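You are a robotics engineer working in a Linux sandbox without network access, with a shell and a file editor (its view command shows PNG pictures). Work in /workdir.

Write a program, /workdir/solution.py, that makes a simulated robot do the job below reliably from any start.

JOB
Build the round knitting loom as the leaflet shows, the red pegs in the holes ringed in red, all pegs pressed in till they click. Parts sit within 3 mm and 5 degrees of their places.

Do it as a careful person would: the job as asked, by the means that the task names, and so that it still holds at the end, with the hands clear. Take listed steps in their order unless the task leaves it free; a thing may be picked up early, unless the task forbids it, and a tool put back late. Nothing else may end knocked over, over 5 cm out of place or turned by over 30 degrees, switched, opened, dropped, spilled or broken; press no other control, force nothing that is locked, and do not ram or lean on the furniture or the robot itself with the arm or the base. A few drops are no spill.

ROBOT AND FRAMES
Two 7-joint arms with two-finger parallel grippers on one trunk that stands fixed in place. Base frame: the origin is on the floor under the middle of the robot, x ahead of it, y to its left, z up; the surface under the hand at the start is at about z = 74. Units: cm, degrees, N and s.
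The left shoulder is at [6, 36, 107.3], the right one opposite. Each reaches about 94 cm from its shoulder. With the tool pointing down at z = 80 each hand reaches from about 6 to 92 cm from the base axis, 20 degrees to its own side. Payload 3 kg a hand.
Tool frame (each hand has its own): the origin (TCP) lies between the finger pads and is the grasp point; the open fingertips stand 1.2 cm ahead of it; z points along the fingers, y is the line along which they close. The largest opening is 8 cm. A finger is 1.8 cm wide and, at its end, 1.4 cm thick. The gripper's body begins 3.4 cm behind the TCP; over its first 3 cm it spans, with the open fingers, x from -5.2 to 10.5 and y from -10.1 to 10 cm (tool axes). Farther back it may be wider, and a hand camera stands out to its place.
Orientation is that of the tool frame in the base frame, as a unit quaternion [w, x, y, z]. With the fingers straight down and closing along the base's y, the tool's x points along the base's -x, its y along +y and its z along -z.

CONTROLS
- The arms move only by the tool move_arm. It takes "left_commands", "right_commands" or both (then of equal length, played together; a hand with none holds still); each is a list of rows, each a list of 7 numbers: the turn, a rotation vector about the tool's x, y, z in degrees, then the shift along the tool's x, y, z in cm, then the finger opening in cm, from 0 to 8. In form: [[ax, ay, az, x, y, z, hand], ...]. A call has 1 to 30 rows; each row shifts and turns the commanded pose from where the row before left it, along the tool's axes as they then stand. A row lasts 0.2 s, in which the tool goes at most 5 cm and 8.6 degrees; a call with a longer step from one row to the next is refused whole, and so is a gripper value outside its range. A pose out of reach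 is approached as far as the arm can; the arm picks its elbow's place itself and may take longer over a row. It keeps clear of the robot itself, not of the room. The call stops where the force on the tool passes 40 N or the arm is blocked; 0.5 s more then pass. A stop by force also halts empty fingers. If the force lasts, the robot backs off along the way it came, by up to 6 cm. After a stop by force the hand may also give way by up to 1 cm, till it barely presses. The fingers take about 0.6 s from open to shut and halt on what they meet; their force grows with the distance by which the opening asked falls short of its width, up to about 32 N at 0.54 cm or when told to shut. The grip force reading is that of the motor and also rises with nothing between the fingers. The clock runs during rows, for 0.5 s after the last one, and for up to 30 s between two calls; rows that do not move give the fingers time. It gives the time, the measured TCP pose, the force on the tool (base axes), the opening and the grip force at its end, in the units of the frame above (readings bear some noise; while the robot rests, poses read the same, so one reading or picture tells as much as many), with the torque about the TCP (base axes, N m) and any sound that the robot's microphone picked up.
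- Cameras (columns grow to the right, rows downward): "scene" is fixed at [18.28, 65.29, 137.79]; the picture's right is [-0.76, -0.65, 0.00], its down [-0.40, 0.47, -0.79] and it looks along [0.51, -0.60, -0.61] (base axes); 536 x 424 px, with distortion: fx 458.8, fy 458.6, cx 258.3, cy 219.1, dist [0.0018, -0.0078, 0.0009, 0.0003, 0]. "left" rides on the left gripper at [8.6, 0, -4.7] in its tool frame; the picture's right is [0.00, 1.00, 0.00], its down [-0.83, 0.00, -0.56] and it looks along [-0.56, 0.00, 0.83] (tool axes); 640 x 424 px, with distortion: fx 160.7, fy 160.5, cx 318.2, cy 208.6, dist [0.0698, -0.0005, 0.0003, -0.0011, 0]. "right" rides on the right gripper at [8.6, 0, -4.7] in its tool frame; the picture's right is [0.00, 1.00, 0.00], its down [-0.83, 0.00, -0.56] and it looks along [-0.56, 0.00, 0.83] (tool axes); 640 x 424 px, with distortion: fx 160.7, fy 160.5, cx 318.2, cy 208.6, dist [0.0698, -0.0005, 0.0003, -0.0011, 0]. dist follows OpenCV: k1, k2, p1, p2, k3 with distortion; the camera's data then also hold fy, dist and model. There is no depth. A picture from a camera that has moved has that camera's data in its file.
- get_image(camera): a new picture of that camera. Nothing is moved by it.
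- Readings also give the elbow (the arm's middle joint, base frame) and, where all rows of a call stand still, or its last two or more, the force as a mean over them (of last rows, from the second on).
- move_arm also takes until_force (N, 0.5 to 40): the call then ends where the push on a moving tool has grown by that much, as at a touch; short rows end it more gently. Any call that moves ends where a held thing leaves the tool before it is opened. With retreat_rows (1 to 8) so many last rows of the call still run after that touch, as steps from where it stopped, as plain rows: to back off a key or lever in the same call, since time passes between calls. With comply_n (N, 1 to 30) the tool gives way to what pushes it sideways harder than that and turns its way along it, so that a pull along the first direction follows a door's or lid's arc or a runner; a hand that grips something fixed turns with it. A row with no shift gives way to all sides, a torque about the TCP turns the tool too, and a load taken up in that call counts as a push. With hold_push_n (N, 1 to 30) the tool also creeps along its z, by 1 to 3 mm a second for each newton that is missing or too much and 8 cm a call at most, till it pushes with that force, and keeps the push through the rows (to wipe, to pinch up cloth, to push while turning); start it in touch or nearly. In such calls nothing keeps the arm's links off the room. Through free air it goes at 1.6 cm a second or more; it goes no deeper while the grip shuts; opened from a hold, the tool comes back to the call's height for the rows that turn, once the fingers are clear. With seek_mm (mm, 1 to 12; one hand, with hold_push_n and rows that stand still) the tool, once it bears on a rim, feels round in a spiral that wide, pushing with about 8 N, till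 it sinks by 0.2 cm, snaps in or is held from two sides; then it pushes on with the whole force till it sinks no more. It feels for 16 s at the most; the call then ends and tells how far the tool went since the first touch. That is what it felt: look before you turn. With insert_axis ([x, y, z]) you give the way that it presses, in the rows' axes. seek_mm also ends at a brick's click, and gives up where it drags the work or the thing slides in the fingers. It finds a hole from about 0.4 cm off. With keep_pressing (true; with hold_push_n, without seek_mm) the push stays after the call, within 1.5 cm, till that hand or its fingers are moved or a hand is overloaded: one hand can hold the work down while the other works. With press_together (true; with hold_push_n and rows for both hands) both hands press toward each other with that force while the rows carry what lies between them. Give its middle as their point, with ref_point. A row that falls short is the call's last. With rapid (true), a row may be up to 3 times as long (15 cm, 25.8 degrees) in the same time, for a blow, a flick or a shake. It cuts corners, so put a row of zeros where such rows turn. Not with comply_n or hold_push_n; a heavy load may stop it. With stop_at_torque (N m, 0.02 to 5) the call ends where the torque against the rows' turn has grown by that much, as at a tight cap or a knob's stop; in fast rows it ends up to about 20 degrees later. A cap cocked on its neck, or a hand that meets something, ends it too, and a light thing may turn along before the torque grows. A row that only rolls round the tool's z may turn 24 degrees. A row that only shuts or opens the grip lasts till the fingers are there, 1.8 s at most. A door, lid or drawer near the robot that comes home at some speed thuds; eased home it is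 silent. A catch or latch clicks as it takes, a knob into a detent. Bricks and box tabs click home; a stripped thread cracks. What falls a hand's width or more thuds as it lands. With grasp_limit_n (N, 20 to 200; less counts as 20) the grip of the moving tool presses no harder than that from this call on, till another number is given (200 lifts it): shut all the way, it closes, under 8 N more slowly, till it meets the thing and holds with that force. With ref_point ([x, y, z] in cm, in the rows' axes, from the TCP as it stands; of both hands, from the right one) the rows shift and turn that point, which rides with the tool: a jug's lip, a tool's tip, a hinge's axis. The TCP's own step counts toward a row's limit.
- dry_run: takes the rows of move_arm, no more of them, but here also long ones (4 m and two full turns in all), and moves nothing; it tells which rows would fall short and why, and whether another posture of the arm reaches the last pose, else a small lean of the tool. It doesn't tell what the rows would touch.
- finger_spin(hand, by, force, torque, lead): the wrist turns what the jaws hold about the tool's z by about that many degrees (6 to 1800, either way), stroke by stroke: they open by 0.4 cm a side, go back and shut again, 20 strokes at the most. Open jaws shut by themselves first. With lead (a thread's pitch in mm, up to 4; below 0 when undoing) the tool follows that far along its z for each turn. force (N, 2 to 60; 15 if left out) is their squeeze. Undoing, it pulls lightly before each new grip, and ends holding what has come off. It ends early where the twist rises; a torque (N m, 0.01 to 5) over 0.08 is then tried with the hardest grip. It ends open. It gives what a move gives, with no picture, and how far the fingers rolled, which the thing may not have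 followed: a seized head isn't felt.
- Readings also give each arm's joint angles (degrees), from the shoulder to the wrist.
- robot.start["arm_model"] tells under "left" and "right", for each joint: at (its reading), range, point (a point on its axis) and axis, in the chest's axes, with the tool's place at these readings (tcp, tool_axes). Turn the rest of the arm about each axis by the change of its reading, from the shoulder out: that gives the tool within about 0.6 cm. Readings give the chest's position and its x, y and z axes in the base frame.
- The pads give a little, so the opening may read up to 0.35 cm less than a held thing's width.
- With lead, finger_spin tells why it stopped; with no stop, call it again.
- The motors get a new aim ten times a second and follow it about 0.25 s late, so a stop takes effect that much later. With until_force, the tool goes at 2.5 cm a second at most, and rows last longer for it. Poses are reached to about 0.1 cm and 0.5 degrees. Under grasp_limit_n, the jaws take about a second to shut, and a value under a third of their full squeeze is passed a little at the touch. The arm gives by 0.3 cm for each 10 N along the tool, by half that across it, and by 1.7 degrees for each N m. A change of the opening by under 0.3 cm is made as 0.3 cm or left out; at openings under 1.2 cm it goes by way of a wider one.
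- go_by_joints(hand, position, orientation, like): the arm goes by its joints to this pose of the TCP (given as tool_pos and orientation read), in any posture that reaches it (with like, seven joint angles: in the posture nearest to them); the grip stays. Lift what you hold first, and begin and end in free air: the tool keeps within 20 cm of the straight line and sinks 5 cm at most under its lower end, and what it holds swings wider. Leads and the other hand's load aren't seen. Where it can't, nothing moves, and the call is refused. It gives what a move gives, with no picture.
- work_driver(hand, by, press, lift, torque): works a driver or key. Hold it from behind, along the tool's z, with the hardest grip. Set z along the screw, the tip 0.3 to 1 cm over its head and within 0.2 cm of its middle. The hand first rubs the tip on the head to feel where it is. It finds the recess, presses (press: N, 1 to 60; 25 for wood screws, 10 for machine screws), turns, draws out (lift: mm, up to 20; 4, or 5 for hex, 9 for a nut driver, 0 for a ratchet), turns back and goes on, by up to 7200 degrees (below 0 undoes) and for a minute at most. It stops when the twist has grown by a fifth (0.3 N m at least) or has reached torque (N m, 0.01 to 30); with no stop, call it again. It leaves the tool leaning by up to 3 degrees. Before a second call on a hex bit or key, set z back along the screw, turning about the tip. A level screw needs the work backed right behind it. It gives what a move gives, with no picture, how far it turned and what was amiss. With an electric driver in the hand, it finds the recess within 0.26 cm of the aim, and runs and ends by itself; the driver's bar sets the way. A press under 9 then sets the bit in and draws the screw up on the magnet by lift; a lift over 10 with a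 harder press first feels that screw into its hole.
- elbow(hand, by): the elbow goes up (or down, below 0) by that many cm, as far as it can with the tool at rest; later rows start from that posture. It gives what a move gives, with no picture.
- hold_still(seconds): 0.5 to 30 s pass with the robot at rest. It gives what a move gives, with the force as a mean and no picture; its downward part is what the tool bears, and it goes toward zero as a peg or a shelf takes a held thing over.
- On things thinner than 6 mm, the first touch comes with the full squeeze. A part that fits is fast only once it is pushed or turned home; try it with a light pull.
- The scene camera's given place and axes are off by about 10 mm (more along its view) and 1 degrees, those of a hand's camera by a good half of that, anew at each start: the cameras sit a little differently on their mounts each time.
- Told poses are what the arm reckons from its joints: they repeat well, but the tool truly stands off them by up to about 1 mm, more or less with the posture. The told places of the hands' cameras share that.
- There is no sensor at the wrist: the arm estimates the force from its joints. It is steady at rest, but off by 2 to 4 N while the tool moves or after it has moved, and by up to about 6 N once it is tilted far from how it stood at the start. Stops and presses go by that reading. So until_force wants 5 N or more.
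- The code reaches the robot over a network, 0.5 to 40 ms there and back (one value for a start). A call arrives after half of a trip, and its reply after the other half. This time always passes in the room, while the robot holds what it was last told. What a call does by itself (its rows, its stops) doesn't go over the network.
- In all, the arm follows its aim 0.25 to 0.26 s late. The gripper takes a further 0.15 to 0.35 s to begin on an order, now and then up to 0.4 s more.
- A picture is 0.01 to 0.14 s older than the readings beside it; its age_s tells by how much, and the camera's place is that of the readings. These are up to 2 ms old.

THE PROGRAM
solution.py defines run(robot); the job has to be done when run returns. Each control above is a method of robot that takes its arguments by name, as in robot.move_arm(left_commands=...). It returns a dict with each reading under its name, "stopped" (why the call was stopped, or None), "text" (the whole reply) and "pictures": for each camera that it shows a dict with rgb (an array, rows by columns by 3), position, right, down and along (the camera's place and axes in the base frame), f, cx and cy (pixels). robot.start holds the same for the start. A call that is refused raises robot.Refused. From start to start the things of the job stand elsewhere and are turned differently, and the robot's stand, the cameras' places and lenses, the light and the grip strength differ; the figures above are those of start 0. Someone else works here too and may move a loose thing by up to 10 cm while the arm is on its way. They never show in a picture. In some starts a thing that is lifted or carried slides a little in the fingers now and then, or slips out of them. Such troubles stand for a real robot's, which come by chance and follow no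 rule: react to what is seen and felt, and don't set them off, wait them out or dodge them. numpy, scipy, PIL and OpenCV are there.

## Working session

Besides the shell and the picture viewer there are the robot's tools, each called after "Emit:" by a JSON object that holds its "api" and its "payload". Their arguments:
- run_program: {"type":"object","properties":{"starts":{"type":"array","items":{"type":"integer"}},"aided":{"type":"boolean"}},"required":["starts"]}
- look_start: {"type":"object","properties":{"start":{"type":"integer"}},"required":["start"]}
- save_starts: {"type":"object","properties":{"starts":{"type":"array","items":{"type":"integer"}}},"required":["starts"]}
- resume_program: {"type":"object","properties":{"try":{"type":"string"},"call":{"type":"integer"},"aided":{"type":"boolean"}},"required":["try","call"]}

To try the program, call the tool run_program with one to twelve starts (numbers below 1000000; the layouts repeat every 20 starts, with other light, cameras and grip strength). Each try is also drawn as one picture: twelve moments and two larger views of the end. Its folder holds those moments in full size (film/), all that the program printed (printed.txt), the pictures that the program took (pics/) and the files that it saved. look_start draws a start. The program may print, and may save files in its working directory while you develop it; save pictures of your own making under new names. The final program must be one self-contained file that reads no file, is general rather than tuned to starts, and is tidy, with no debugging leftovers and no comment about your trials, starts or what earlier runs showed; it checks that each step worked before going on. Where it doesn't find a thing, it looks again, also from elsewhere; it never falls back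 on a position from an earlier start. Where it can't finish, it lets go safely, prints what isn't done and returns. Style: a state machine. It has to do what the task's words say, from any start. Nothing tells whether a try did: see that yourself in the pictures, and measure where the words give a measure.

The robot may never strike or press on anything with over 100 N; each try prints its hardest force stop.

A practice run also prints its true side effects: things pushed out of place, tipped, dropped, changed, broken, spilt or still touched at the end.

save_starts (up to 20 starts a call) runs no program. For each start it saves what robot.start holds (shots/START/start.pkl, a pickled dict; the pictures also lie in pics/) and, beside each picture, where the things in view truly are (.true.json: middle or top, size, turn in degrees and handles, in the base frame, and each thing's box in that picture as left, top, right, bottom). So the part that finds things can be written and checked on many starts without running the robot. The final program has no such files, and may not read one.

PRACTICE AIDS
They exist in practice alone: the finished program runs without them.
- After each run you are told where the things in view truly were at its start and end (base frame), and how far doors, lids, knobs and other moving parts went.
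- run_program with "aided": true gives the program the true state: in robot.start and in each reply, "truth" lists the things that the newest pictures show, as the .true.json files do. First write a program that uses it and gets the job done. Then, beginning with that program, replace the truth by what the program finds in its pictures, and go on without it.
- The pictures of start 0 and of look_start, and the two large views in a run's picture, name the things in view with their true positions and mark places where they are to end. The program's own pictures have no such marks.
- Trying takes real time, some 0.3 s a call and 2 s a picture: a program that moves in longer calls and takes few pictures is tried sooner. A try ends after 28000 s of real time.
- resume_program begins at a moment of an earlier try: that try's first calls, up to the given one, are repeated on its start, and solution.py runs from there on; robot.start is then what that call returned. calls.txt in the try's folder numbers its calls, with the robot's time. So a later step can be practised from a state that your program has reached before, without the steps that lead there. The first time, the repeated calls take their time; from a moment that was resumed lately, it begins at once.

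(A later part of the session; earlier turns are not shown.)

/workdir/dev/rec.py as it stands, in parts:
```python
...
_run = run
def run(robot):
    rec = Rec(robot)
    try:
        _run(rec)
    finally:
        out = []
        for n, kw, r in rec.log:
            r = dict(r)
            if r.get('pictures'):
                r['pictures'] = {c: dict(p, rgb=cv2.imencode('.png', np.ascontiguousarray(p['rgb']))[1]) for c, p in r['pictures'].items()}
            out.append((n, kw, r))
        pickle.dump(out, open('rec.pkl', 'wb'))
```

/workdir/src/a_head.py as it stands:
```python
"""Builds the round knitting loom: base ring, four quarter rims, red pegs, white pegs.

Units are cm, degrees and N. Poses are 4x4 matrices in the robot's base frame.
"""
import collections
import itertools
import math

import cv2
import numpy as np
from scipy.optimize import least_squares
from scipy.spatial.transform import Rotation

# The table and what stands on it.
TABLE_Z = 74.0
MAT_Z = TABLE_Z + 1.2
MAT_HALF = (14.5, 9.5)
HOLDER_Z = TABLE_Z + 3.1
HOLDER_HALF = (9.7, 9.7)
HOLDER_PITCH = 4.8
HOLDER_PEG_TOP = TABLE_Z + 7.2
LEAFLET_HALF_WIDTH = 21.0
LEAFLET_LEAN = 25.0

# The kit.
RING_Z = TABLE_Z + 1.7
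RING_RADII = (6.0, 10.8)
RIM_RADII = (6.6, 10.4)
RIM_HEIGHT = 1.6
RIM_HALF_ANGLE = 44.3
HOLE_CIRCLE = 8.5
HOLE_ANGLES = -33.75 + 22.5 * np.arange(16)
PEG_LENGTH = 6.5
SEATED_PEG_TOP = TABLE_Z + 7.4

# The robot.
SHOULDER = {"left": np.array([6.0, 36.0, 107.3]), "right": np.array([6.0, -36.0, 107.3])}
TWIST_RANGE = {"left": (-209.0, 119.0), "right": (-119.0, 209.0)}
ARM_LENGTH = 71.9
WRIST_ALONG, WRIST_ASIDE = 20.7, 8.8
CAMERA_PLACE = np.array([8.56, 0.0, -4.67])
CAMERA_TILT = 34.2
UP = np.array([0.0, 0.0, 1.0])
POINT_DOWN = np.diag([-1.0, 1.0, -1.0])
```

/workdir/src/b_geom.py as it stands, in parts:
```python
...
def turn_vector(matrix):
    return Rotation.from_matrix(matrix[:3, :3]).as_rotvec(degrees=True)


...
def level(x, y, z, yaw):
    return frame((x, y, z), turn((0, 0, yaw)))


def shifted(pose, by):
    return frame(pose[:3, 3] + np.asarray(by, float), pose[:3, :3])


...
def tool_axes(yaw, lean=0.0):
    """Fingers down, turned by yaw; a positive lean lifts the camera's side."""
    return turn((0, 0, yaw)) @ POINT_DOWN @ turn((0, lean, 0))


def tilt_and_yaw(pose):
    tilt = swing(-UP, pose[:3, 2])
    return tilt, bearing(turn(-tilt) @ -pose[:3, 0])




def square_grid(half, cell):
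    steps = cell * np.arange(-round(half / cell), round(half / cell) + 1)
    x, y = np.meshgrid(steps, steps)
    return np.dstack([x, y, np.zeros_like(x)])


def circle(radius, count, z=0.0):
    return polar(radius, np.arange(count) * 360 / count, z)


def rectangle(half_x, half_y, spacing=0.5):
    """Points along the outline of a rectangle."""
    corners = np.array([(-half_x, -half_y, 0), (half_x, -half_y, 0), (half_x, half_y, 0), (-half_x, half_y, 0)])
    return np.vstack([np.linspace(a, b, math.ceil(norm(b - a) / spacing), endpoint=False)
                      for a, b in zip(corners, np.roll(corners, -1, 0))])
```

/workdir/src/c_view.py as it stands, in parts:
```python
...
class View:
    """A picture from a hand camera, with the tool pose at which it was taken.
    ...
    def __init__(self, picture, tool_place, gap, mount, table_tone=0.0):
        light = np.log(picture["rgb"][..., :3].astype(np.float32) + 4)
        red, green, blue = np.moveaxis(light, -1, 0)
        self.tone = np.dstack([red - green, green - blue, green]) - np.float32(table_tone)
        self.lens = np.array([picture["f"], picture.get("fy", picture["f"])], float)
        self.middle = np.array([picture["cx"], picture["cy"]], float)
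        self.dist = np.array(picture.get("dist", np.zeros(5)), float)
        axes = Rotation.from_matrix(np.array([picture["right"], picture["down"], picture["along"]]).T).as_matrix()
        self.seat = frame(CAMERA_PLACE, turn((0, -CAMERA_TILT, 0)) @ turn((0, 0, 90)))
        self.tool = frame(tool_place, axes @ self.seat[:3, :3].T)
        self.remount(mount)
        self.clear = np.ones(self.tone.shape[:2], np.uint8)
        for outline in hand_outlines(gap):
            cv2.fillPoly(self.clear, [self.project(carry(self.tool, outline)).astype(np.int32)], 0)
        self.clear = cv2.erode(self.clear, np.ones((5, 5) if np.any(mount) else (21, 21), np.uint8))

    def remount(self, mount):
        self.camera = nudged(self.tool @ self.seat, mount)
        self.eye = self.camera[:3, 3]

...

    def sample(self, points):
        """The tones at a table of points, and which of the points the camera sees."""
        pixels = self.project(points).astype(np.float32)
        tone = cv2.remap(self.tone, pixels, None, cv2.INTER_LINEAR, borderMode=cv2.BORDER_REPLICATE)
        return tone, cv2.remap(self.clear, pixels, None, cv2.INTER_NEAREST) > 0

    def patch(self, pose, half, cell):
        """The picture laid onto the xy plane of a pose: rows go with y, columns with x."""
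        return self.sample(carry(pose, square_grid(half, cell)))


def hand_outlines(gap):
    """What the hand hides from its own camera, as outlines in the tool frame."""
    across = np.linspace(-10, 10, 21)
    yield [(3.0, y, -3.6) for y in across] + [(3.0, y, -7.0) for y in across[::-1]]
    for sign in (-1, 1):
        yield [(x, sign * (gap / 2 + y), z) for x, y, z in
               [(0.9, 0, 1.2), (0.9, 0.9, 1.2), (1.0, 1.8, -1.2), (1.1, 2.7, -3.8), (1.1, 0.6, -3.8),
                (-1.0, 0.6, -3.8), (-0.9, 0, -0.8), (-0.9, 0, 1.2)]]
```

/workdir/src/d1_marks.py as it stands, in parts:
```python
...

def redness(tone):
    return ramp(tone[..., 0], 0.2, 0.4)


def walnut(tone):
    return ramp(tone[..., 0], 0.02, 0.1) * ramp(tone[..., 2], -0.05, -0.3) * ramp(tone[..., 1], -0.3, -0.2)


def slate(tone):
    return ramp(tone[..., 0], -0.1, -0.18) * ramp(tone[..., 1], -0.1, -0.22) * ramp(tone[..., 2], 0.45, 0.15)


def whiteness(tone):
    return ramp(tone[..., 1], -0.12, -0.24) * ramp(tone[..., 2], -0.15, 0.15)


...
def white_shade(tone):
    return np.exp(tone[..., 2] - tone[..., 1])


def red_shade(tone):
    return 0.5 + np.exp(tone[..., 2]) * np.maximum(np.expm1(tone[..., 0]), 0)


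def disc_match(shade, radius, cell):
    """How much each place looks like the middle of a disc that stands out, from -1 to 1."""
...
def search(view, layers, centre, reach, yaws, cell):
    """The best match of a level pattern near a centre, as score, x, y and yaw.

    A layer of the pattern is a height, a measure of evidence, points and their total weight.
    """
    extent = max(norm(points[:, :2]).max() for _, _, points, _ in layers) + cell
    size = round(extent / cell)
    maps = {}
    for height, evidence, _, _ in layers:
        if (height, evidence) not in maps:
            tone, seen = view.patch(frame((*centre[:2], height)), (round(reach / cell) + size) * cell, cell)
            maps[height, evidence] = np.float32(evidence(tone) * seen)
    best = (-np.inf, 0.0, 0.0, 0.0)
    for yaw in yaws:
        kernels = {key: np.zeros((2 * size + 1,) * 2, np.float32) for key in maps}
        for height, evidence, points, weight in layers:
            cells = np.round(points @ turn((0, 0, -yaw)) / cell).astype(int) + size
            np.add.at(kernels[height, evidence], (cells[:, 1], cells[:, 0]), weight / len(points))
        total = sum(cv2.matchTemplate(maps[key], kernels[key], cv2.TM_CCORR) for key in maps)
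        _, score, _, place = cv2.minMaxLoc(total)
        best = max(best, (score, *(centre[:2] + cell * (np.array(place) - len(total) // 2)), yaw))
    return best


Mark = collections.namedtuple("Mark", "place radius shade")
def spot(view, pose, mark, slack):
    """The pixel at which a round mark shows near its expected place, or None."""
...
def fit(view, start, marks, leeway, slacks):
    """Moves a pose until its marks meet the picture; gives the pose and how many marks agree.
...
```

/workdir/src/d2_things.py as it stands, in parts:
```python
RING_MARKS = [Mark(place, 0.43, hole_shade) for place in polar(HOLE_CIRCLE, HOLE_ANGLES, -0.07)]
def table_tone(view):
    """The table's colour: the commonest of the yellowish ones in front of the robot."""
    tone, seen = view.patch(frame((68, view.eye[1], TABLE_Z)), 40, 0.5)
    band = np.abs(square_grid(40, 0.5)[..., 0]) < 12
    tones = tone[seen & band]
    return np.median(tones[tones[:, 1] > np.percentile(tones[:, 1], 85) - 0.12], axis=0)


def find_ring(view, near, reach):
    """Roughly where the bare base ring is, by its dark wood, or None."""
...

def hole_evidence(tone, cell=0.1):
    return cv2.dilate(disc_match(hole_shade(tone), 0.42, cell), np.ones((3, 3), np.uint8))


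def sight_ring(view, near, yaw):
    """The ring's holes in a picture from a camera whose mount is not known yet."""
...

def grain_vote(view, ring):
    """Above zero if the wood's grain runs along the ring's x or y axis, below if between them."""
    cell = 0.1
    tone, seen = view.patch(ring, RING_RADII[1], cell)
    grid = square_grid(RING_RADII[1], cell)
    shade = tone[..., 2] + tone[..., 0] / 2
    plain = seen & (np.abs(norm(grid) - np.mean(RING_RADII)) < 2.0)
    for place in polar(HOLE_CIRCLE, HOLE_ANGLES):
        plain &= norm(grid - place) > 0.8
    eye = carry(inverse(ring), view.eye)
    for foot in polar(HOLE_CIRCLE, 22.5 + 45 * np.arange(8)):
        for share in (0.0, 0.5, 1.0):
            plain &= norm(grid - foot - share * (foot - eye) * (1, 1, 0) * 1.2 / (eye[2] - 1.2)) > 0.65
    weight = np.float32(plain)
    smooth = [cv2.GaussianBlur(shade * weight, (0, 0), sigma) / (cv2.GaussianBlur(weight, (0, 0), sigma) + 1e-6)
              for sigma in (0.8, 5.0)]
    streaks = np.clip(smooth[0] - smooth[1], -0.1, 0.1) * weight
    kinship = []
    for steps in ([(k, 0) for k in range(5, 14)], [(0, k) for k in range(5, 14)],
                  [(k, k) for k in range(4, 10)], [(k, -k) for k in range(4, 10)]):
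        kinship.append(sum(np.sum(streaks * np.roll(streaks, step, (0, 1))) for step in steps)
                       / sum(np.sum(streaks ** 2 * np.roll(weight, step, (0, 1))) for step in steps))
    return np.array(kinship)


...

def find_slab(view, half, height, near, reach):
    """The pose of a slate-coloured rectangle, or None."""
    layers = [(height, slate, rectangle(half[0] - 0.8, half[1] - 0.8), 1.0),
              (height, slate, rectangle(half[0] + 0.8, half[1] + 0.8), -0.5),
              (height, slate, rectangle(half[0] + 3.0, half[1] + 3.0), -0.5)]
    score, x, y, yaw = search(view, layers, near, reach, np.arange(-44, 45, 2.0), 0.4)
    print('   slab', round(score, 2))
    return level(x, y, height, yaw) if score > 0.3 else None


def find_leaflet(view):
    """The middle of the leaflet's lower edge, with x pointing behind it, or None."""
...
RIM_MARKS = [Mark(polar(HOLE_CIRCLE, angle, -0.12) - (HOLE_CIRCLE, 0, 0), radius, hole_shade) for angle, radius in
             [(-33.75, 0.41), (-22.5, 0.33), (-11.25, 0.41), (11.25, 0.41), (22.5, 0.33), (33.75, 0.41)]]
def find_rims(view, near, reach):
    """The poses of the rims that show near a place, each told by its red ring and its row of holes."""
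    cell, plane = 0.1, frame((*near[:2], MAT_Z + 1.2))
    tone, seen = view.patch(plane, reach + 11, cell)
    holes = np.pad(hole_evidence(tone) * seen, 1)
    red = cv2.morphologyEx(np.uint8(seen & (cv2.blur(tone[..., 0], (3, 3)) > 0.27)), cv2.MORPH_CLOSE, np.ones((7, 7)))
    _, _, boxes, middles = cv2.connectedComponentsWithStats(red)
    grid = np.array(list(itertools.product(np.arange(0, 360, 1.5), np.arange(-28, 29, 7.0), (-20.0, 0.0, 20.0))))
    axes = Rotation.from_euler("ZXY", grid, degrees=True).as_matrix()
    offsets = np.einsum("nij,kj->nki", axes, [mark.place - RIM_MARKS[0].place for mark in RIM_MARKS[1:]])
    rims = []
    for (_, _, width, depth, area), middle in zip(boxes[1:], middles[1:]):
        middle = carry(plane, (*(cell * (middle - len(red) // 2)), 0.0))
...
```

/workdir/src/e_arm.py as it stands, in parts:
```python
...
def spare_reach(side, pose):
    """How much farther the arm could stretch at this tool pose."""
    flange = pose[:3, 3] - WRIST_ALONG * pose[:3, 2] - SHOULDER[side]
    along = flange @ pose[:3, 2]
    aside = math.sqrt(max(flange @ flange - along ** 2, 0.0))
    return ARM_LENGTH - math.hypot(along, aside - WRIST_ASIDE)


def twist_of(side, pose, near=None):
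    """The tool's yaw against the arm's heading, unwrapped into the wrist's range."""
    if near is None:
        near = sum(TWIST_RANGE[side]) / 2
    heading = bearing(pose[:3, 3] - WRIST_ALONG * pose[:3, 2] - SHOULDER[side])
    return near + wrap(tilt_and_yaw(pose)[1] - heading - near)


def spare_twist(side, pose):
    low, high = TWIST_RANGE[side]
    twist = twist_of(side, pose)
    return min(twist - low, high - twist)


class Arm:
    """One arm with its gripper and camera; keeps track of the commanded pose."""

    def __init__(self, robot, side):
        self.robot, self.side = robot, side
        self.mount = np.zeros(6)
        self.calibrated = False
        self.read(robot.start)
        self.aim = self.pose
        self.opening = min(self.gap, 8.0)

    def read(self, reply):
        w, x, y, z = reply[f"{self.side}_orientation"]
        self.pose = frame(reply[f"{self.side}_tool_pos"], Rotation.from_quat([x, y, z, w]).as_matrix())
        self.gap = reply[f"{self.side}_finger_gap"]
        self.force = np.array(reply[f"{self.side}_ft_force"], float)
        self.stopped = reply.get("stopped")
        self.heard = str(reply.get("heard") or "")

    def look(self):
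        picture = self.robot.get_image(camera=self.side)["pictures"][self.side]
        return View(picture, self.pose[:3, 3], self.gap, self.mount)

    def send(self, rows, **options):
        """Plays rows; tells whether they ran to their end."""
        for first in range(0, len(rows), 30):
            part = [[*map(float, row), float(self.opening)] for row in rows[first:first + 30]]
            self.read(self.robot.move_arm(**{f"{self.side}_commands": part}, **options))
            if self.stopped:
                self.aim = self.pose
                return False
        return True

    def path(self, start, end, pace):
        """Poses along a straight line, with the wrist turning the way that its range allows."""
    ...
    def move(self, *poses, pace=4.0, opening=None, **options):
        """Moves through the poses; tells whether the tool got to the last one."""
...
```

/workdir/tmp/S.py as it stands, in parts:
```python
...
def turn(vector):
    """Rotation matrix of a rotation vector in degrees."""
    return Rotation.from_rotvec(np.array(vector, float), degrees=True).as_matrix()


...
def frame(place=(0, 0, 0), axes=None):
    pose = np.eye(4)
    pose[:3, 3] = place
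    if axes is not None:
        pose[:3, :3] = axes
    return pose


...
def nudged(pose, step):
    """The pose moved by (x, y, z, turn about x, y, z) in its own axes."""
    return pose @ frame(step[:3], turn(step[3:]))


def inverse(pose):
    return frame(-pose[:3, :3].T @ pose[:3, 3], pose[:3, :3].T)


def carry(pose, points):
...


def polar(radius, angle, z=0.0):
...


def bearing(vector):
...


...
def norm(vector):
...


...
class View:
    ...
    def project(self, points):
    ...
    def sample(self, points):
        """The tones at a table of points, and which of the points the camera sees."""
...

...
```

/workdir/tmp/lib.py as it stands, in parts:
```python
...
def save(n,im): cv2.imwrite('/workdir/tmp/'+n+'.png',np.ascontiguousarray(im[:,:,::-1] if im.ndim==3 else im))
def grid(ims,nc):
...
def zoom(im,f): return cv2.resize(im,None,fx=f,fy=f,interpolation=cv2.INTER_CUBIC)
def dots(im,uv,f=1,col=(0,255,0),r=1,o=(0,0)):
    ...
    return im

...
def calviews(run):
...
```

View /workdir/tmp/o.png

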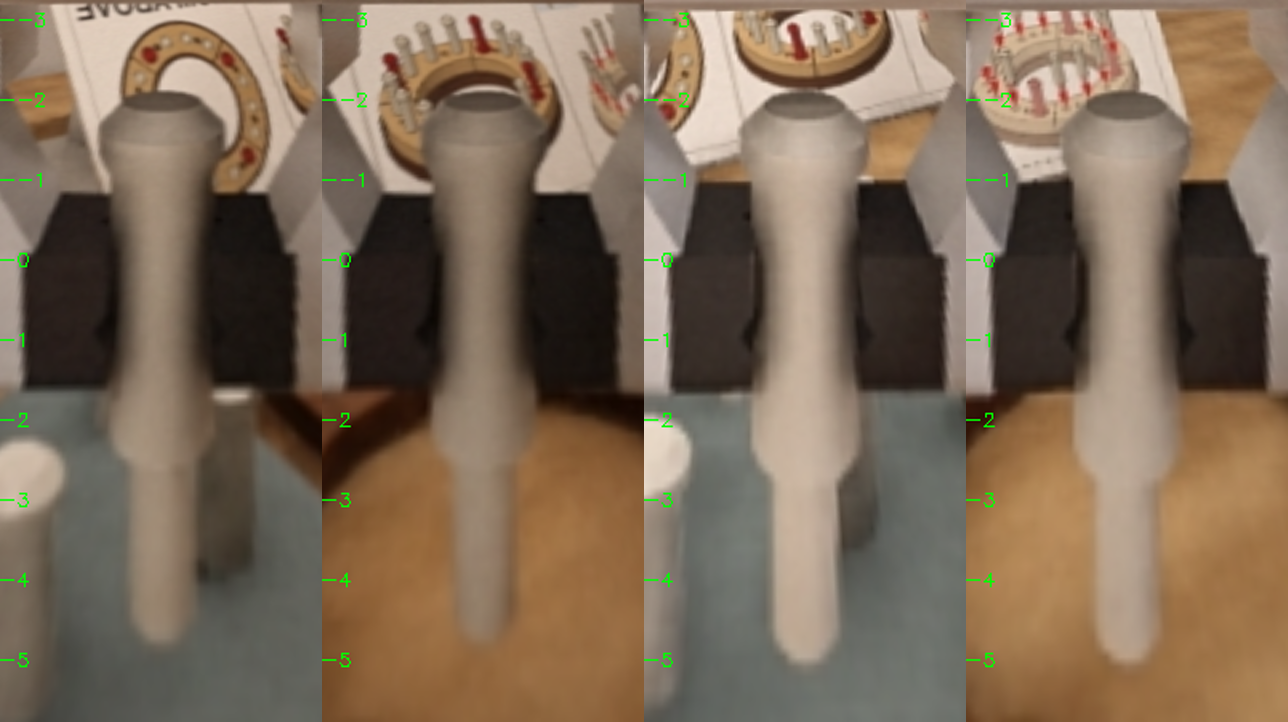

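```bash
cd /workdir && cat > src/d3_pegs.py <<'E'


def peg_outline():
    """Points on a peg's outline and their outward directions, for an eye along +x and above it.

    A peg's frame has its origin on top of the head, and its z points from the tip to the head.
    """
    rows = [(0.0, 0.53, angle, 1.0) for angle in (150, 170, 190, 210)]
    rows += [(6.5, 0.27, angle, -1.0) for angle in (-50, -30, -10, 10, 30, 50)]
    for sign in (-1, 1):
        rows += [(0.15, 0.63, sign * 100, 0.7), (0.28, 0.72, sign * 100, 0.7), (0.42, 0.8, sign * 85, 0.0),
                 (0.58, 0.73, sign * 75, -0.4), (4.1, 0.65, sign * 50, -1.0), (4.1, 0.65, sign * 62, -1.0)]
        rows += [(depth, 0.65, sign * 87, 0.0) for depth in (3.8, 4.0)]
        rows += [(depth, 0.4, sign * 88, 0.0) for depth in (5.0, 5.4, 5.8, 6.2)]
    depth, radius, angle, rise = np.array(rows).T
    outward = polar(1.0, angle, rise)
    return polar(radius, angle, -depth), outward / norm(outward)[:, None]


def fit_peg(view, start, leeway):
    """Moves a peg's pose until its outline meets the picture; gives the pose and the outline's contrast.

    The peg may shift along the pose's x, y and z and turn about its y, 2 cm below the head.
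    """
    points, outward = peg_outline()
    facing = turn((0, 0, bearing(carry(inverse(start), view.eye))))
    points, outward = points @ facing.T + (0, 0, 2), outward @ facing.T
    pivot = start @ frame((0, 0, -2))
    leeway, best = np.array(leeway, float), np.zeros(4)
    for span, count, width in ((1.0, 15, 0.16), (0.3, 11, 0.11), (0.1, 9, 0.09)):
        steps = np.linspace(-span, span, count)
        trials = best + leeway * np.array(list(itertools.product(steps, steps[::2], steps, steps)))
        axes = Rotation.from_euler("y", trials[:, 3:], degrees=True).as_matrix()
        inner, outer = (view.sample(carry(pivot, (points + sign * width * outward) @ axes.transpose(0, 2, 1)
                                          + trials[:, None, :3]))[0] for sign in (-1, 1))
        contrast = np.tanh(norm((inner - outer) * (2.5, 2.5, 1.0)) / 0.6).mean(1)
        score = contrast - 0.012 * np.log1p((trials / (0.2, 0.1, 0.1, 2.0)) ** 2).sum(1)
        best = trials[score.argmax()]
    return nudged(pivot, (*best[:3], 0, best[3], 0)) @ frame((0, 0, 2)), contrast[score.argmax()]
E
cd tmp && cat > t.py <<'E'
from lib import *
import time
ims=[]
for run in ('008_start21','008_start23'):
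    V,M=calviews(run)
    for i in (13,14):
        v=V[i]
        for off in ((0,0,0,0),(0.4,0,0,0),(0,0,0.5,0),(0,0,0,8),(-0.4,0,-0.3,-6)):
            t0=time.time()
            start=nudged(v.tool,(off[0],0,off[2],0,off[3],0))@frame((0,0,-2),turn((180,0,0)))
            p,c=fit_peg(v,start,(0.8,0.15,1.0,15))
            q=inverse(v.tool)@p
            print(run,i,off,'tip',carry(q,(0,0,-6.5)),'head',q[:3,3],round(c,2),round(time.time()-t0,2))
            if off==(0,0,0,0):
                pts,_=peg_outline(); o=(280,200); im=zoom(v.rgb[200:390,280:360],4).copy()
                ims.append(dots(im,v.project(carry(p,pts)),4,o=o))
save('o',grid(ims,4))
E
python t.py 2>&1 | grep -v Deprec
```

```text
008_start21 13 (0, 0, 0, 0) tip [0.03 0.01 4.5 ] head [-0.01  0.01 -2.  ] 0.65 0.48
008_start21 13 (0.4, 0, 0, 0) tip [0.07 0.01 4.48] head [ 0.05  0.01 -2.02] 0.65 0.39
008_start21 13 (0, 0, 0.5, 0) tip [0.04 0.01 4.49] head [ 0.04  0.01 -2.01] 0.65 0.38
008_start21 13 (0, 0, 0, 8) tip [0.03 0.01 4.5 ] head [-0.04  0.01 -2.  ] 0.65 0.39
008_start21 13 (-0.4, 0, -0.3, -6) tip [0.03 0.01 4.5 ] head [-0.01  0.01 -2.  ] 0.65 0.38
008_start21 14 (0, 0, 0, 0) tip [0.07 0.03 4.43] head [-0.01  0.03 -2.07] 0.8 0.43
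008_start21 14 (0.4, 0, 0, 0) tip [ 0.11 -0.    4.39] head [ 0.25 -0.   -2.11] 0.8 0.41
008_start21 14 (0, 0, 0.5, 0) tip [0.1  0.02 4.39] head [ 0.1   0.02 -2.11] 0.8 0.41
008_start21 14 (0, 0, 0, 8) tip [ 0.1  -0.    4.42] head [-0.17 -0.   -2.07] 0.8 0.4
008_start21 14 (-0.4, 0, -0.3, -6) tip [0.1  0.02 4.31] head [ 0.66  0.02 -2.16] 0.8 0.38
008_start23 13 (0, 0, 0, 0) tip [ 0.26 -0.02  4.45] head [ 0.16 -0.02 -2.05] 0.7 0.4
008_start23 13 (0.4, 0, 0, 0) tip [ 0.32 -0.02  4.39] head [ 0.32 -0.02 -2.11] 0.7 0.37
008_start23 13 (0, 0, 0.5, 0) tip [ 0.22 -0.    4.48] head [ 0.02 -0.   -2.02] 0.69 0.37
008_start23 13 (0, 0, 0, 8) tip [ 0.26 -0.03  4.49] head [-0.15 -0.03 -1.99] 0.69 0.4
008_start23 13 (-0.4, 0, -0.3, -6) tip [ 0.36 -0.03  4.32] head [ 0.53 -0.03 -2.18] 0.71 0.37
008_start23 14 (0, 0, 0, 0) tip [ 0.24 -0.02  4.47] head [ 0.08 -0.02 -2.02] 0.78 0.37
008_start23 14 (0.4, 0, 0, 0) tip [ 0.31 -0.01  4.42] head [ 0.31 -0.01 -2.08] 0.79 0.41
008_start23 14 (0, 0, 0.5, 0) tip [-0.21  0.01  4.98] head [-0.21  0.01 -1.52] 0.73 0.35
008_start23 14 (0, 0, 0, 8) tip [ 0.24 -0.03  4.52] head [-0.1  -0.03 -1.97] 0.79 0.38
008_start23 14 (-0.4, 0, -0.3, -6) tip [ 0.31 -0.02  4.32] head [ 0.61 -0.02 -2.18] 0.78 0.36
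```

View /workdir/tmp/o.png

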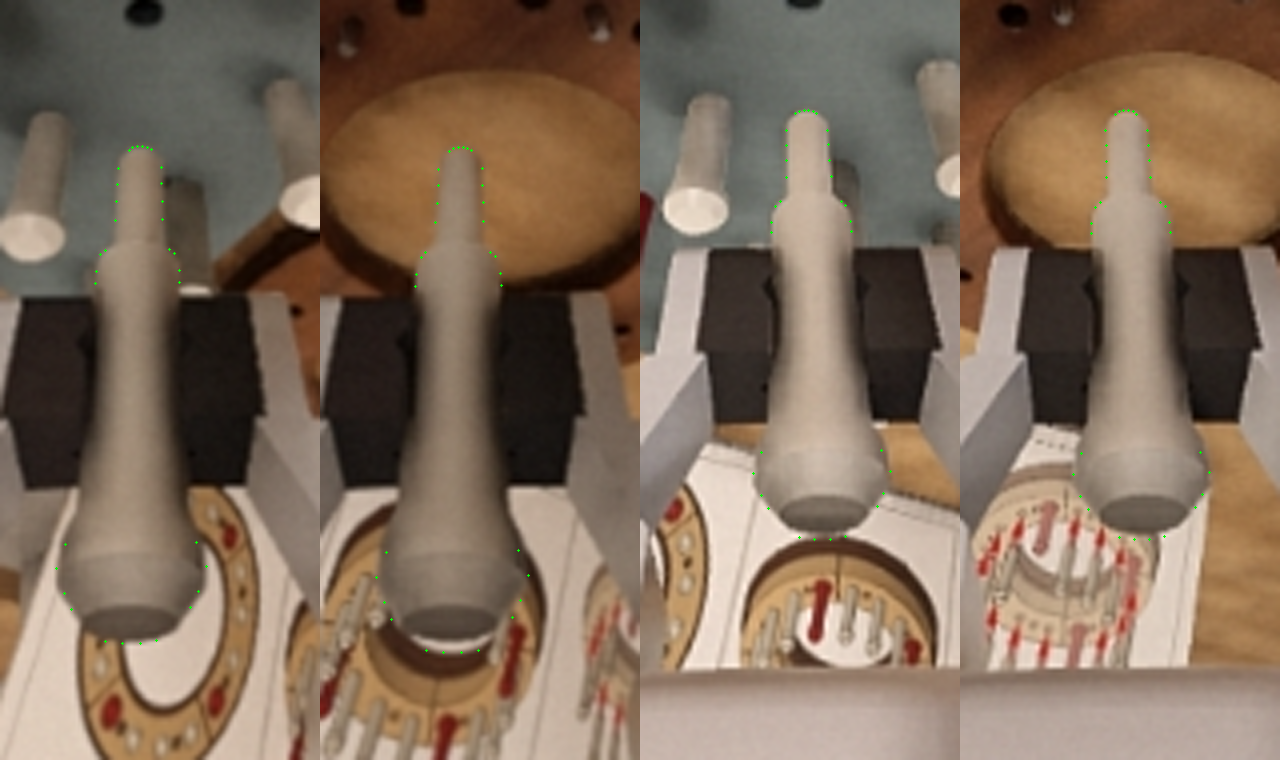

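```bash
cd /workdir && ls runs/00[3567]*/pics | head -70; cd tmp; cat > t.py <<'E'
from lib import *
fs=sorted(glob.glob('../runs/003_start0/pics/*.png'))+sorted(glob.glob('../runs/007_start0/pics/*.png'))
print(len(fs))
ims=[cv2.resize(cv2.imread(f)[:,:,::-1],(320,212)) for f in fs]
for f,i in zip(fs,ims): cv2.putText(i,f[8:11]+f[-14:],(4,14),0,0.45,(0,255,0))
save('o',grid(ims[:24],4))
E
python t.py
```

```text
runs/003_start0/pics:
000_left.json
000_left.png
000_right.json
000_right.png
000_scene.json
000_scene.png
003_left.json
003_left.png
006_left.json
006_left.png
008_left.json
008_left.png
010_left.json
010_left.png
013_left.json
013_left.png
023_left.json
023_left.png
026_left.json
026_left.png
031_right.json
031_right.png
033_right.json
033_right.png
036_right.json
036_right.png
038_right.json
038_right.png
041_right.json
041_right.png
042_scene.json
042_scene.png
059_right.json
059_right.png
063_right.json
063_right.png
072_right.json
072_right.png

runs/005_start0/pics:
059_right.json
059_right.png
062_right.json
062_right.png
067_right.json
067_right.png

runs/006_start0/pics:
000_left.json
000_left.png
000_right.json
000_right.png
000_scene.json
000_scene.png
016_left.json
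016_left.png
034_left.json
034_left.png
055_right.json
055_right.png
073_right.json
073_right.png
092_right.json
092_right.png

runs/007_start0/pics:
043_right.json
043_right.png
055_right.json
27
```

View /workdir/tmp/o.png

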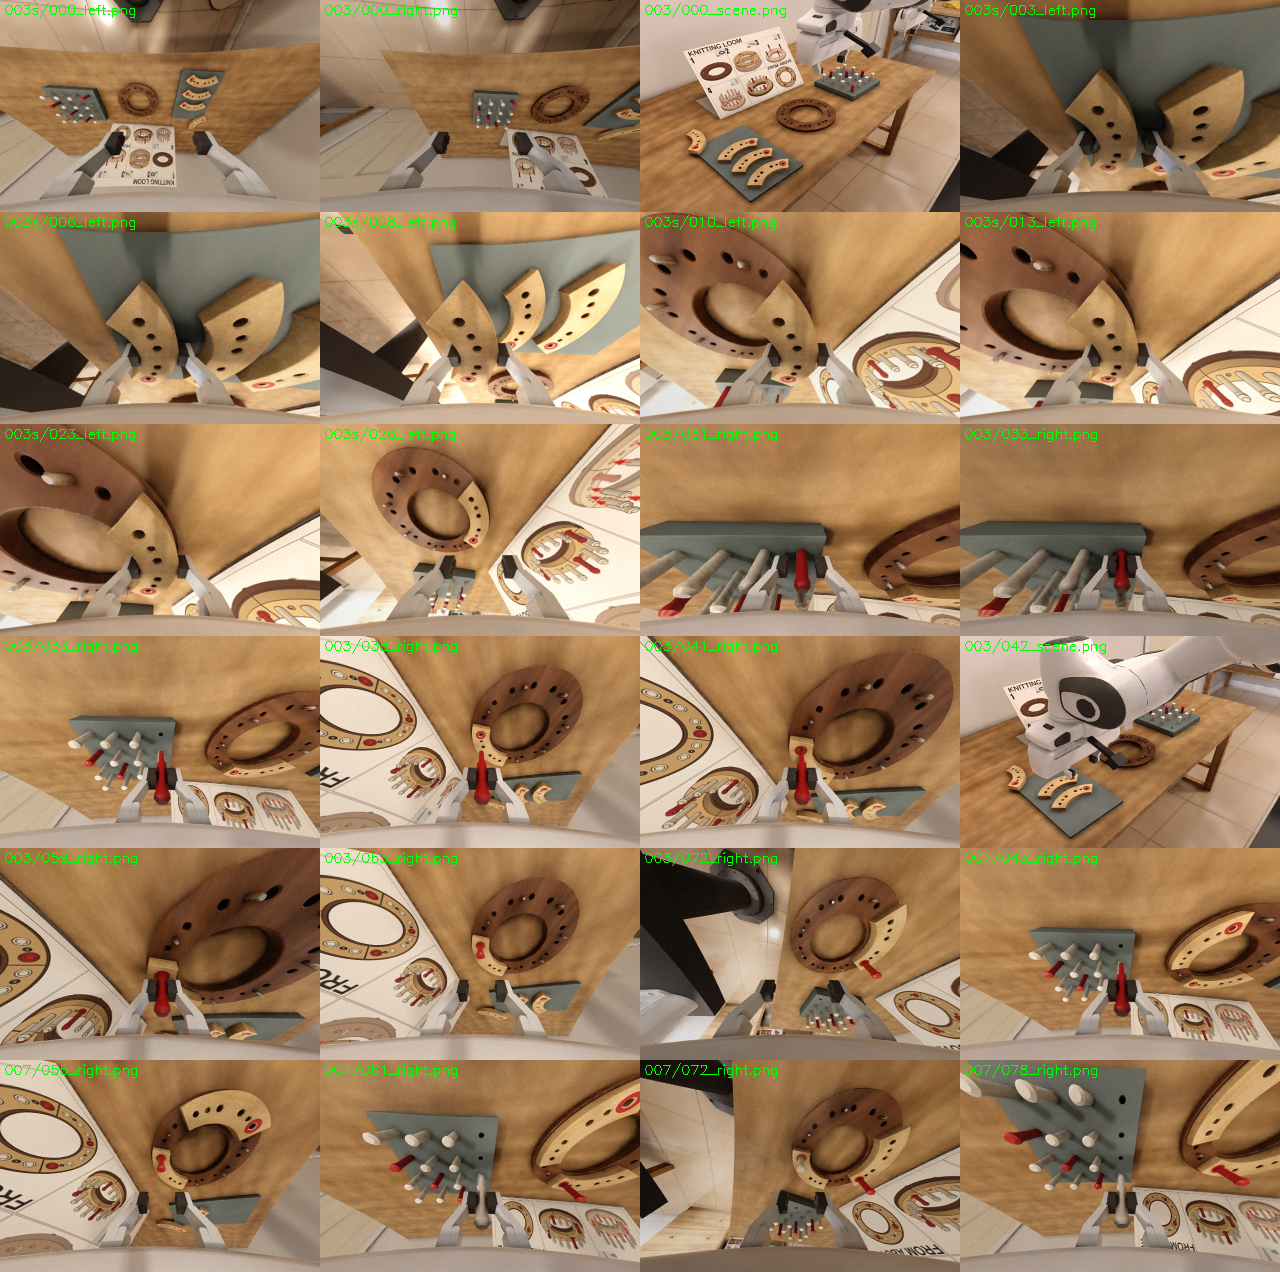

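```bash
cd /workdir && python - <<'E'
s=open('src/a_head.py').read()
s=s.replace("import collections\n","import collections\nimport enum\n")
s=s.replace('''POINT_DOWN = np.diag([-1.0, 1.0, -1.0])
''','''POINT_DOWN = np.diag([-1.0, 1.0, -1.0])

# Grips: finger openings, and the gaps that the fingers show when they hold a part.
RING_OPENING, RIM_OPENING, PEG_OPENING = 7.2, 5.3, 2.8
RING_GAP, RIM_GAP, PEG_GAP = (4.5, 5.4), (3.5, 4.4), (1.0, 1.7)
PEG_GRIP_DEPTH = 2.0
''')
open('src/a_head.py','w').write(s)

s=open('src/c_view.py').read()
s=s.replace('''            cv2.fillPoly(self.clear, [self.project(carry(self.tool, outline)).astype(np.int32)], 0)
''','''            cv2.fillPoly(self.clear, [self.project(carry(self.tool, outline)).astype(np.int32)], 0)
''')
s=s.replace('''    def sample(self, points):''','''    def hide(self, points):
        """Leaves out the part of the picture that a cloud of points covers."""
        for pixel in self.project(points).astype(int):
            cv2.circle(self.clear, tuple(map(int, pixel)), 6, 0, -1)

    def sample(self, points):''')
s=s.replace("yield [(3.0, y, -3.6) for y in across] + [(3.0, y, -7.0) for y in across[::-1]]","yield [(3.0, y, -3.7) for y in across] + [(3.0, y, -7.0) for y in across[::-1]]")
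s=s.replace("[(0.9, 0, 1.2), (0.9, 0.9, 1.2), (1.0, 1.8, -1.2)","[(0.9, 0, 1.1), (0.9, 0.9, 1.1), (1.0, 1.8, -1.2)").replace("(-0.9, 0, 1.2)]]","(-0.9, 0, 1.1)]]")
open('src/c_view.py','w').write(s)

s=open('src/b_geom.py').read()
s+='''

def sheet(xs, ys, spacing, z=0.0):
    """Points all over a level rectangle that spans the two ranges."""
    x, y = np.meshgrid(*(np.linspace(a, b, math.ceil((b - a) / spacing) + 1) for a, b in (xs, ys)))
    return np.column_stack([x.ravel(), y.ravel(), np.full(x.size, z)])


def sector(radii, half_angle, spacing, z=0.0):
    """Points all over a part of a flat ring."""
    points = sheet(radii, np.radians((-half_angle, half_angle)) * radii[1], spacing)
    return polar(points[:, 0], np.degrees(points[:, 1] / radii[1]), z)
'''
open('src/b_geom.py','w').write(s)

s=open('src/d2_things.py').read()
i=s.index('def grain_vote'); j=s.index('def find_slab')
s=s[:i]+'''def grain_strength(view, ring):
    """How strongly the wood of the bare ring is streaked along the pose's x axis."""
    tone, seen = view.patch(ring, RING_RADII[1], 0.1)
    grid = square_grid(RING_RADII[1], 0.1)
    plain = np.float32(seen & (np.abs(np.abs(norm(grid) - HOLE_CIRCLE) - 1.35) < 0.65))
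    shade = (tone[..., 2] + tone[..., 0] / 2) * plain
    fine, coarse = (cv2.GaussianBlur(shade, (0, 0), sigma) / (cv2.GaussianBlur(plain, (0, 0), sigma) + 1e-6)
                    for sigma in (0.8, 5.0))
    streaks = np.clip(fine - coarse, -0.1, 0.1) * plain
    return (sum(np.sum(streaks * np.roll(streaks, step, 1)) for step in range(5, 14))
            / sum(np.sum(streaks ** 2 * np.roll(plain, step, 1)) + 1e-6 for step in range(5, 14)))


def along_grain(views, ring):
    """The ring's pose with x along its grain: the rims belong on its x and y axes."""
    poses = [ring @ level(0, 0, 0, 22.5 * k) for k in range(8)]
    print('   grain', np.round([np.mean([grain_strength(view, pose) for view in views]) for pose in poses], 2))  #D
    return max(poses, key=lambda pose: sum(grain_strength(view, pose) for view in views))


def find_table_edge(view, before):
    """The x of the table's front edge: the farthest line before the kit along which the colour steps."""
    xs, ys = np.arange(before - 28, before, 0.25), view.eye[1] + np.arange(-45, 45, 1.0)
    tone, seen = view.sample(np.dstack([*np.meshgrid(xs, ys), np.full((len(ys), len(xs)), TABLE_Z)]))
    tone = cv2.blur(tone, (3, 3)) * (2.0, 2.0, 1.0)
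    step = np.percentile(norm(tone[:, 6:] - tone[:, :-6]) * seen[:, 6:] * seen[:, :-6], 35, axis=0)
    last = np.flatnonzero(step >= min(0.2, 0.7 * step.max()))[-1]
    first = max(last - 7, 0)
    print('   edge', np.round(step.max(), 2), np.round(step[first:last + 1].max(), 2), np.round(step[last + 3:].max(initial=0), 2))  #D
    return xs[3 + first + step[first:last + 1].argmax()]


'''+s[j:]
import re
s=re.sub(r"(?m)^(\s*print\('   .*\))$",r"\1  #D",s)
open('src/d2_things.py','w').write(s)

s=open('src/e_arm.py').read()
s=s.replace('''class Arm:''','''def hand_points(opening):
    """Points on the hand's surface in the tool frame, with a little room around the body."""
    parts = [sheet((-5.2, 3.5), (-10.3, 10.3), 1.0, -3.0), sheet((3.5, 10.7), (-2.2, 2.2), 1.0, -3.0)]
    parts += [rectangle(4.4, 10.3, 1.5) + (-0.8, 0, z) for z in (-5.0, -7.5, -10.0)]
    parts += [rectangle(3.6, 2.2, 1.5) + (7.1, 0, z) for z in (-5.0, -7.0)]
    parts += [circle(6.0, 16, z) for z in (-13.0, -17.0, -21.0, -26.0)]
    for z, thickness in ((1.2, 1.4), (0.0, 1.6), (-1.2, 1.9), (-2.1, 2.3)):
        finger = sheet((-0.9, 0.9), (opening / 2, opening / 2 + thickness), 0.6, z)
        parts += [finger, finger * (1, -1, 1)]
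    return np.vstack(parts)


class Arm:''')
s=s.replace('''        self.calibrated = False
        self.read(robot.start)
''','''        self.calibrated = False
        self.read(robot.start)
        self.table_tone = table_tone(View(robot.start["pictures"][side], self.pose[:3, 3], self.gap, self.mount))
        self.rest = frame((38.0, 1.42 * SHOULDER[side][1], 102.0), tool_axes(0.55 * SHOULDER[side][1]))
''')
s=s.replace("self.gap, self.mount)\n\n    def send","self.gap, self.mount, self.table_tone)\n\n    def reaches(self, pose, spare=0.8):\n        return spare_reach(self.side, pose) > spare and spare_twist(self.side, pose) > 8\n\n    def holds(self, gaps):\n        return self.opening == 0 and gaps[0] < self.gap < gaps[1]\n\n    def send")
s=s.replace('''            if self.stopped:
                self.aim''','''            if self.stopped:
                print('   stopped', self.side, self.stopped, np.round(self.pose[:3, 3], 2), self.force, self.gap, self.heard)  #D
                self.aim''')
s+='''
    def release(self, opening):
        """Takes the load off the arm, then opens the fingers."""
        if norm(self.force) > 5:
            self.move(self.pose)
        self.grip(opening)
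'''
open('src/e_arm.py','w').write(s)
E
cat > src/f_bench.py <<'E'


# ---------------------------------------------------------------- what is known of the table

RIM_TOP = sector(RIM_RADII, RIM_HALF_ANGLE, 0.3) - (HOLE_CIRCLE, 0, 0)
RIM_BODY = np.vstack([RIM_TOP[::2], RIM_TOP[::2] - RIM_HEIGHT * UP])
PEG_HEAD = np.vstack([circle(0.75, 16), circle(0.35, 6)])
PEG_BODY = np.vstack([circle(0.65 if depth < 4.2 else 0.4, 6, -depth) for depth in np.linspace(0, PEG_LENGTH, 20)])
HOLDER_PLACES = np.array([(HOLDER_PITCH * x, HOLDER_PITCH * y, HOLDER_PEG_TOP - HOLDER_Z)
                          for x in (-1.5, -0.5, 0.5, 1.5) for y in (-1.5, -0.5, 0.5, 1.5)])
LOOM_PLACES = polar(HOLE_CIRCLE, HOLE_ANGLES, SEATED_PEG_TOP - RING_Z)
RIM_SEATS = [level(*polar(HOLE_CIRCLE, 90 * quarter, RIM_HEIGHT), 90 * quarter) for quarter in range(4)]


def colour_for(hole):
    """Each rim has the red ring round its first hole."""
    return "white" if hole % 4 else "red"


def head_mark(top, colour):
    return Mark(top - 0.35 * UP, 0.8, red_shade if colour == "red" else white_shade)


class Relief:
    """The height of the highest thing at each place on the table."""

    CELL, CORNER, SHAPE = 0.2, np.array([20.0, -80.0]), (550, 850)

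    def __init__(self, points):
        self.heights = np.full(self.SHAPE, TABLE_Z, np.float32)
        np.maximum.at(self.heights, self.cells(points), points[:, 2])
        self.heights = cv2.dilate(self.heights, np.ones((3, 3), np.uint8))

    def cells(self, points):
        cells = np.clip(np.round((points[..., :2] - self.CORNER) / self.CELL), 0, np.array(self.SHAPE) - 1)
        return cells[..., 0].astype(int), cells[..., 1].astype(int)

    def clearance(self, pose, points):
        points = carry(pose, points)
        return np.min(points[:, 2] - self.heights[self.cells(points)])

    def in_sight(self, eye, point):
        ray = (eye - point) / norm(eye - point)
        return self.clearance(np.eye(4), point + np.outer(np.arange(1.5, norm(eye - point), 0.4), ray)) > 0

    def room(self, points, height):
        """How far the points are from anything that rises above a height."""
        free = np.uint8(self.heights < height)
        return self.CELL * cv2.distanceTransform(free, cv2.DIST_L2, 5)[self.cells(points)]


class Bench:
    """Where the things on the table are, and how far the loom is built."""

    def __init__(self):
        self.edge = None
        self.leaflet = self.mat = self.holder = self.loom = None
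        self.loose_rims = []
        self.stock = dict.fromkeys(range(16))
        self.rims, self.pegs, self.clicked = set(), set(), set()

    def relief(self, loom=True, but_rim=None, but_peg=None):
        clouds = [carry(rim, RIM_TOP) for rim in self.loose_rims if rim is not but_rim]
        if self.leaflet is not None:
            ramp_up = sheet((-1.0, 26.0), (-LEAFLET_HALF_WIDTH - 1, LEAFLET_HALF_WIDTH + 1), 0.35)
            ramp_up[:, 2] = np.minimum((ramp_up[:, 0] + 1) / math.tan(math.radians(LEAFLET_LEAN)), 30.0)
            clouds.append(carry(self.leaflet, ramp_up))
        for slab, half in ((self.mat, MAT_HALF), (self.holder, HOLDER_HALF)):
            if slab is not None:
                clouds.append(carry(slab, sheet((-half[0], half[0]), (-half[1], half[1]), 0.35)))
        if self.holder is not None:
            clouds += [carry(self.holder, HOLDER_PLACES[place] + PEG_HEAD) for place in self.stock if place != but_peg]
        if loom and self.loom is not None:
            clouds.append(carry(self.loom, sector(RING_RADII, 180, 0.35)))
            clouds.append(carry(self.loom, polar(HOLE_CIRCLE, 22.5 + 45 * np.arange(8), 1.2)))
            clouds += [carry(self.loom @ RIM_SEATS[quarter], RIM_TOP) for quarter in self.rims]
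            clouds += [carry(self.loom, LOOM_PLACES[hole] + PEG_HEAD) for hole in self.pegs]
        return Relief(np.vstack(clouds + [np.zeros((1, 3))]))

    def loom_marks(self):
        marks = [RING_MARKS[hole] for hole in range(16) if hole // 4 not in self.rims]
        for quarter in self.rims:
            for mark, hole in zip(RIM_MARKS, (0, None, 1, 2, None, 3)):
                if hole is None or 4 * quarter + hole not in self.pegs:
                    marks.append(mark._replace(place=carry(RIM_SEATS[quarter], mark.place)))
        return marks + [head_mark(LOOM_PLACES[hole], colour_for(hole)) for hole in self.pegs]

    def holder_marks(self):
        return [head_mark(top, self.stock[place]) if place in self.stock else Mark(top * (1, 1, 0), 0.43, hole_shade)
                for place, top in enumerate(HOLDER_PLACES)]

    def follow(self, view, pose, marks):
        """The pose of a level thing that is about where it was, or None if the picture disagrees."""
        relief = self.relief()
        places = carry(pose, [mark.place for mark in marks])
        steep = norm((view.eye - places)[:, :2]) < 2.2 * (view.eye - places)[:, 2]
        seen = view.sample(places[None])[1][0]
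        marks = [mark for mark, place, good in zip(marks, places, steep & seen)
                 if good and relief.in_sight(view.eye, place)]
        pose, agreeing = fit(view, pose, marks, (0.3, 0.3, 0.05, 0, 0, 2.0), (0.6, 0.3))
        print('   follow', agreeing, '/', len(marks), np.round(pose[:3, 3], 2), round(bearing(pose[:, 0]), 1))  #D
        return pose if agreeing >= max(4, 0.55 * len(marks)) else None

    def follow_loom(self, view, guess=None):
        pose = self.follow(view, self.loom if guess is None else guess, self.loom_marks())
        if pose is not None:
            self.loom = level(*pose[:2, 3], RING_Z, bearing(pose[:, 0]))
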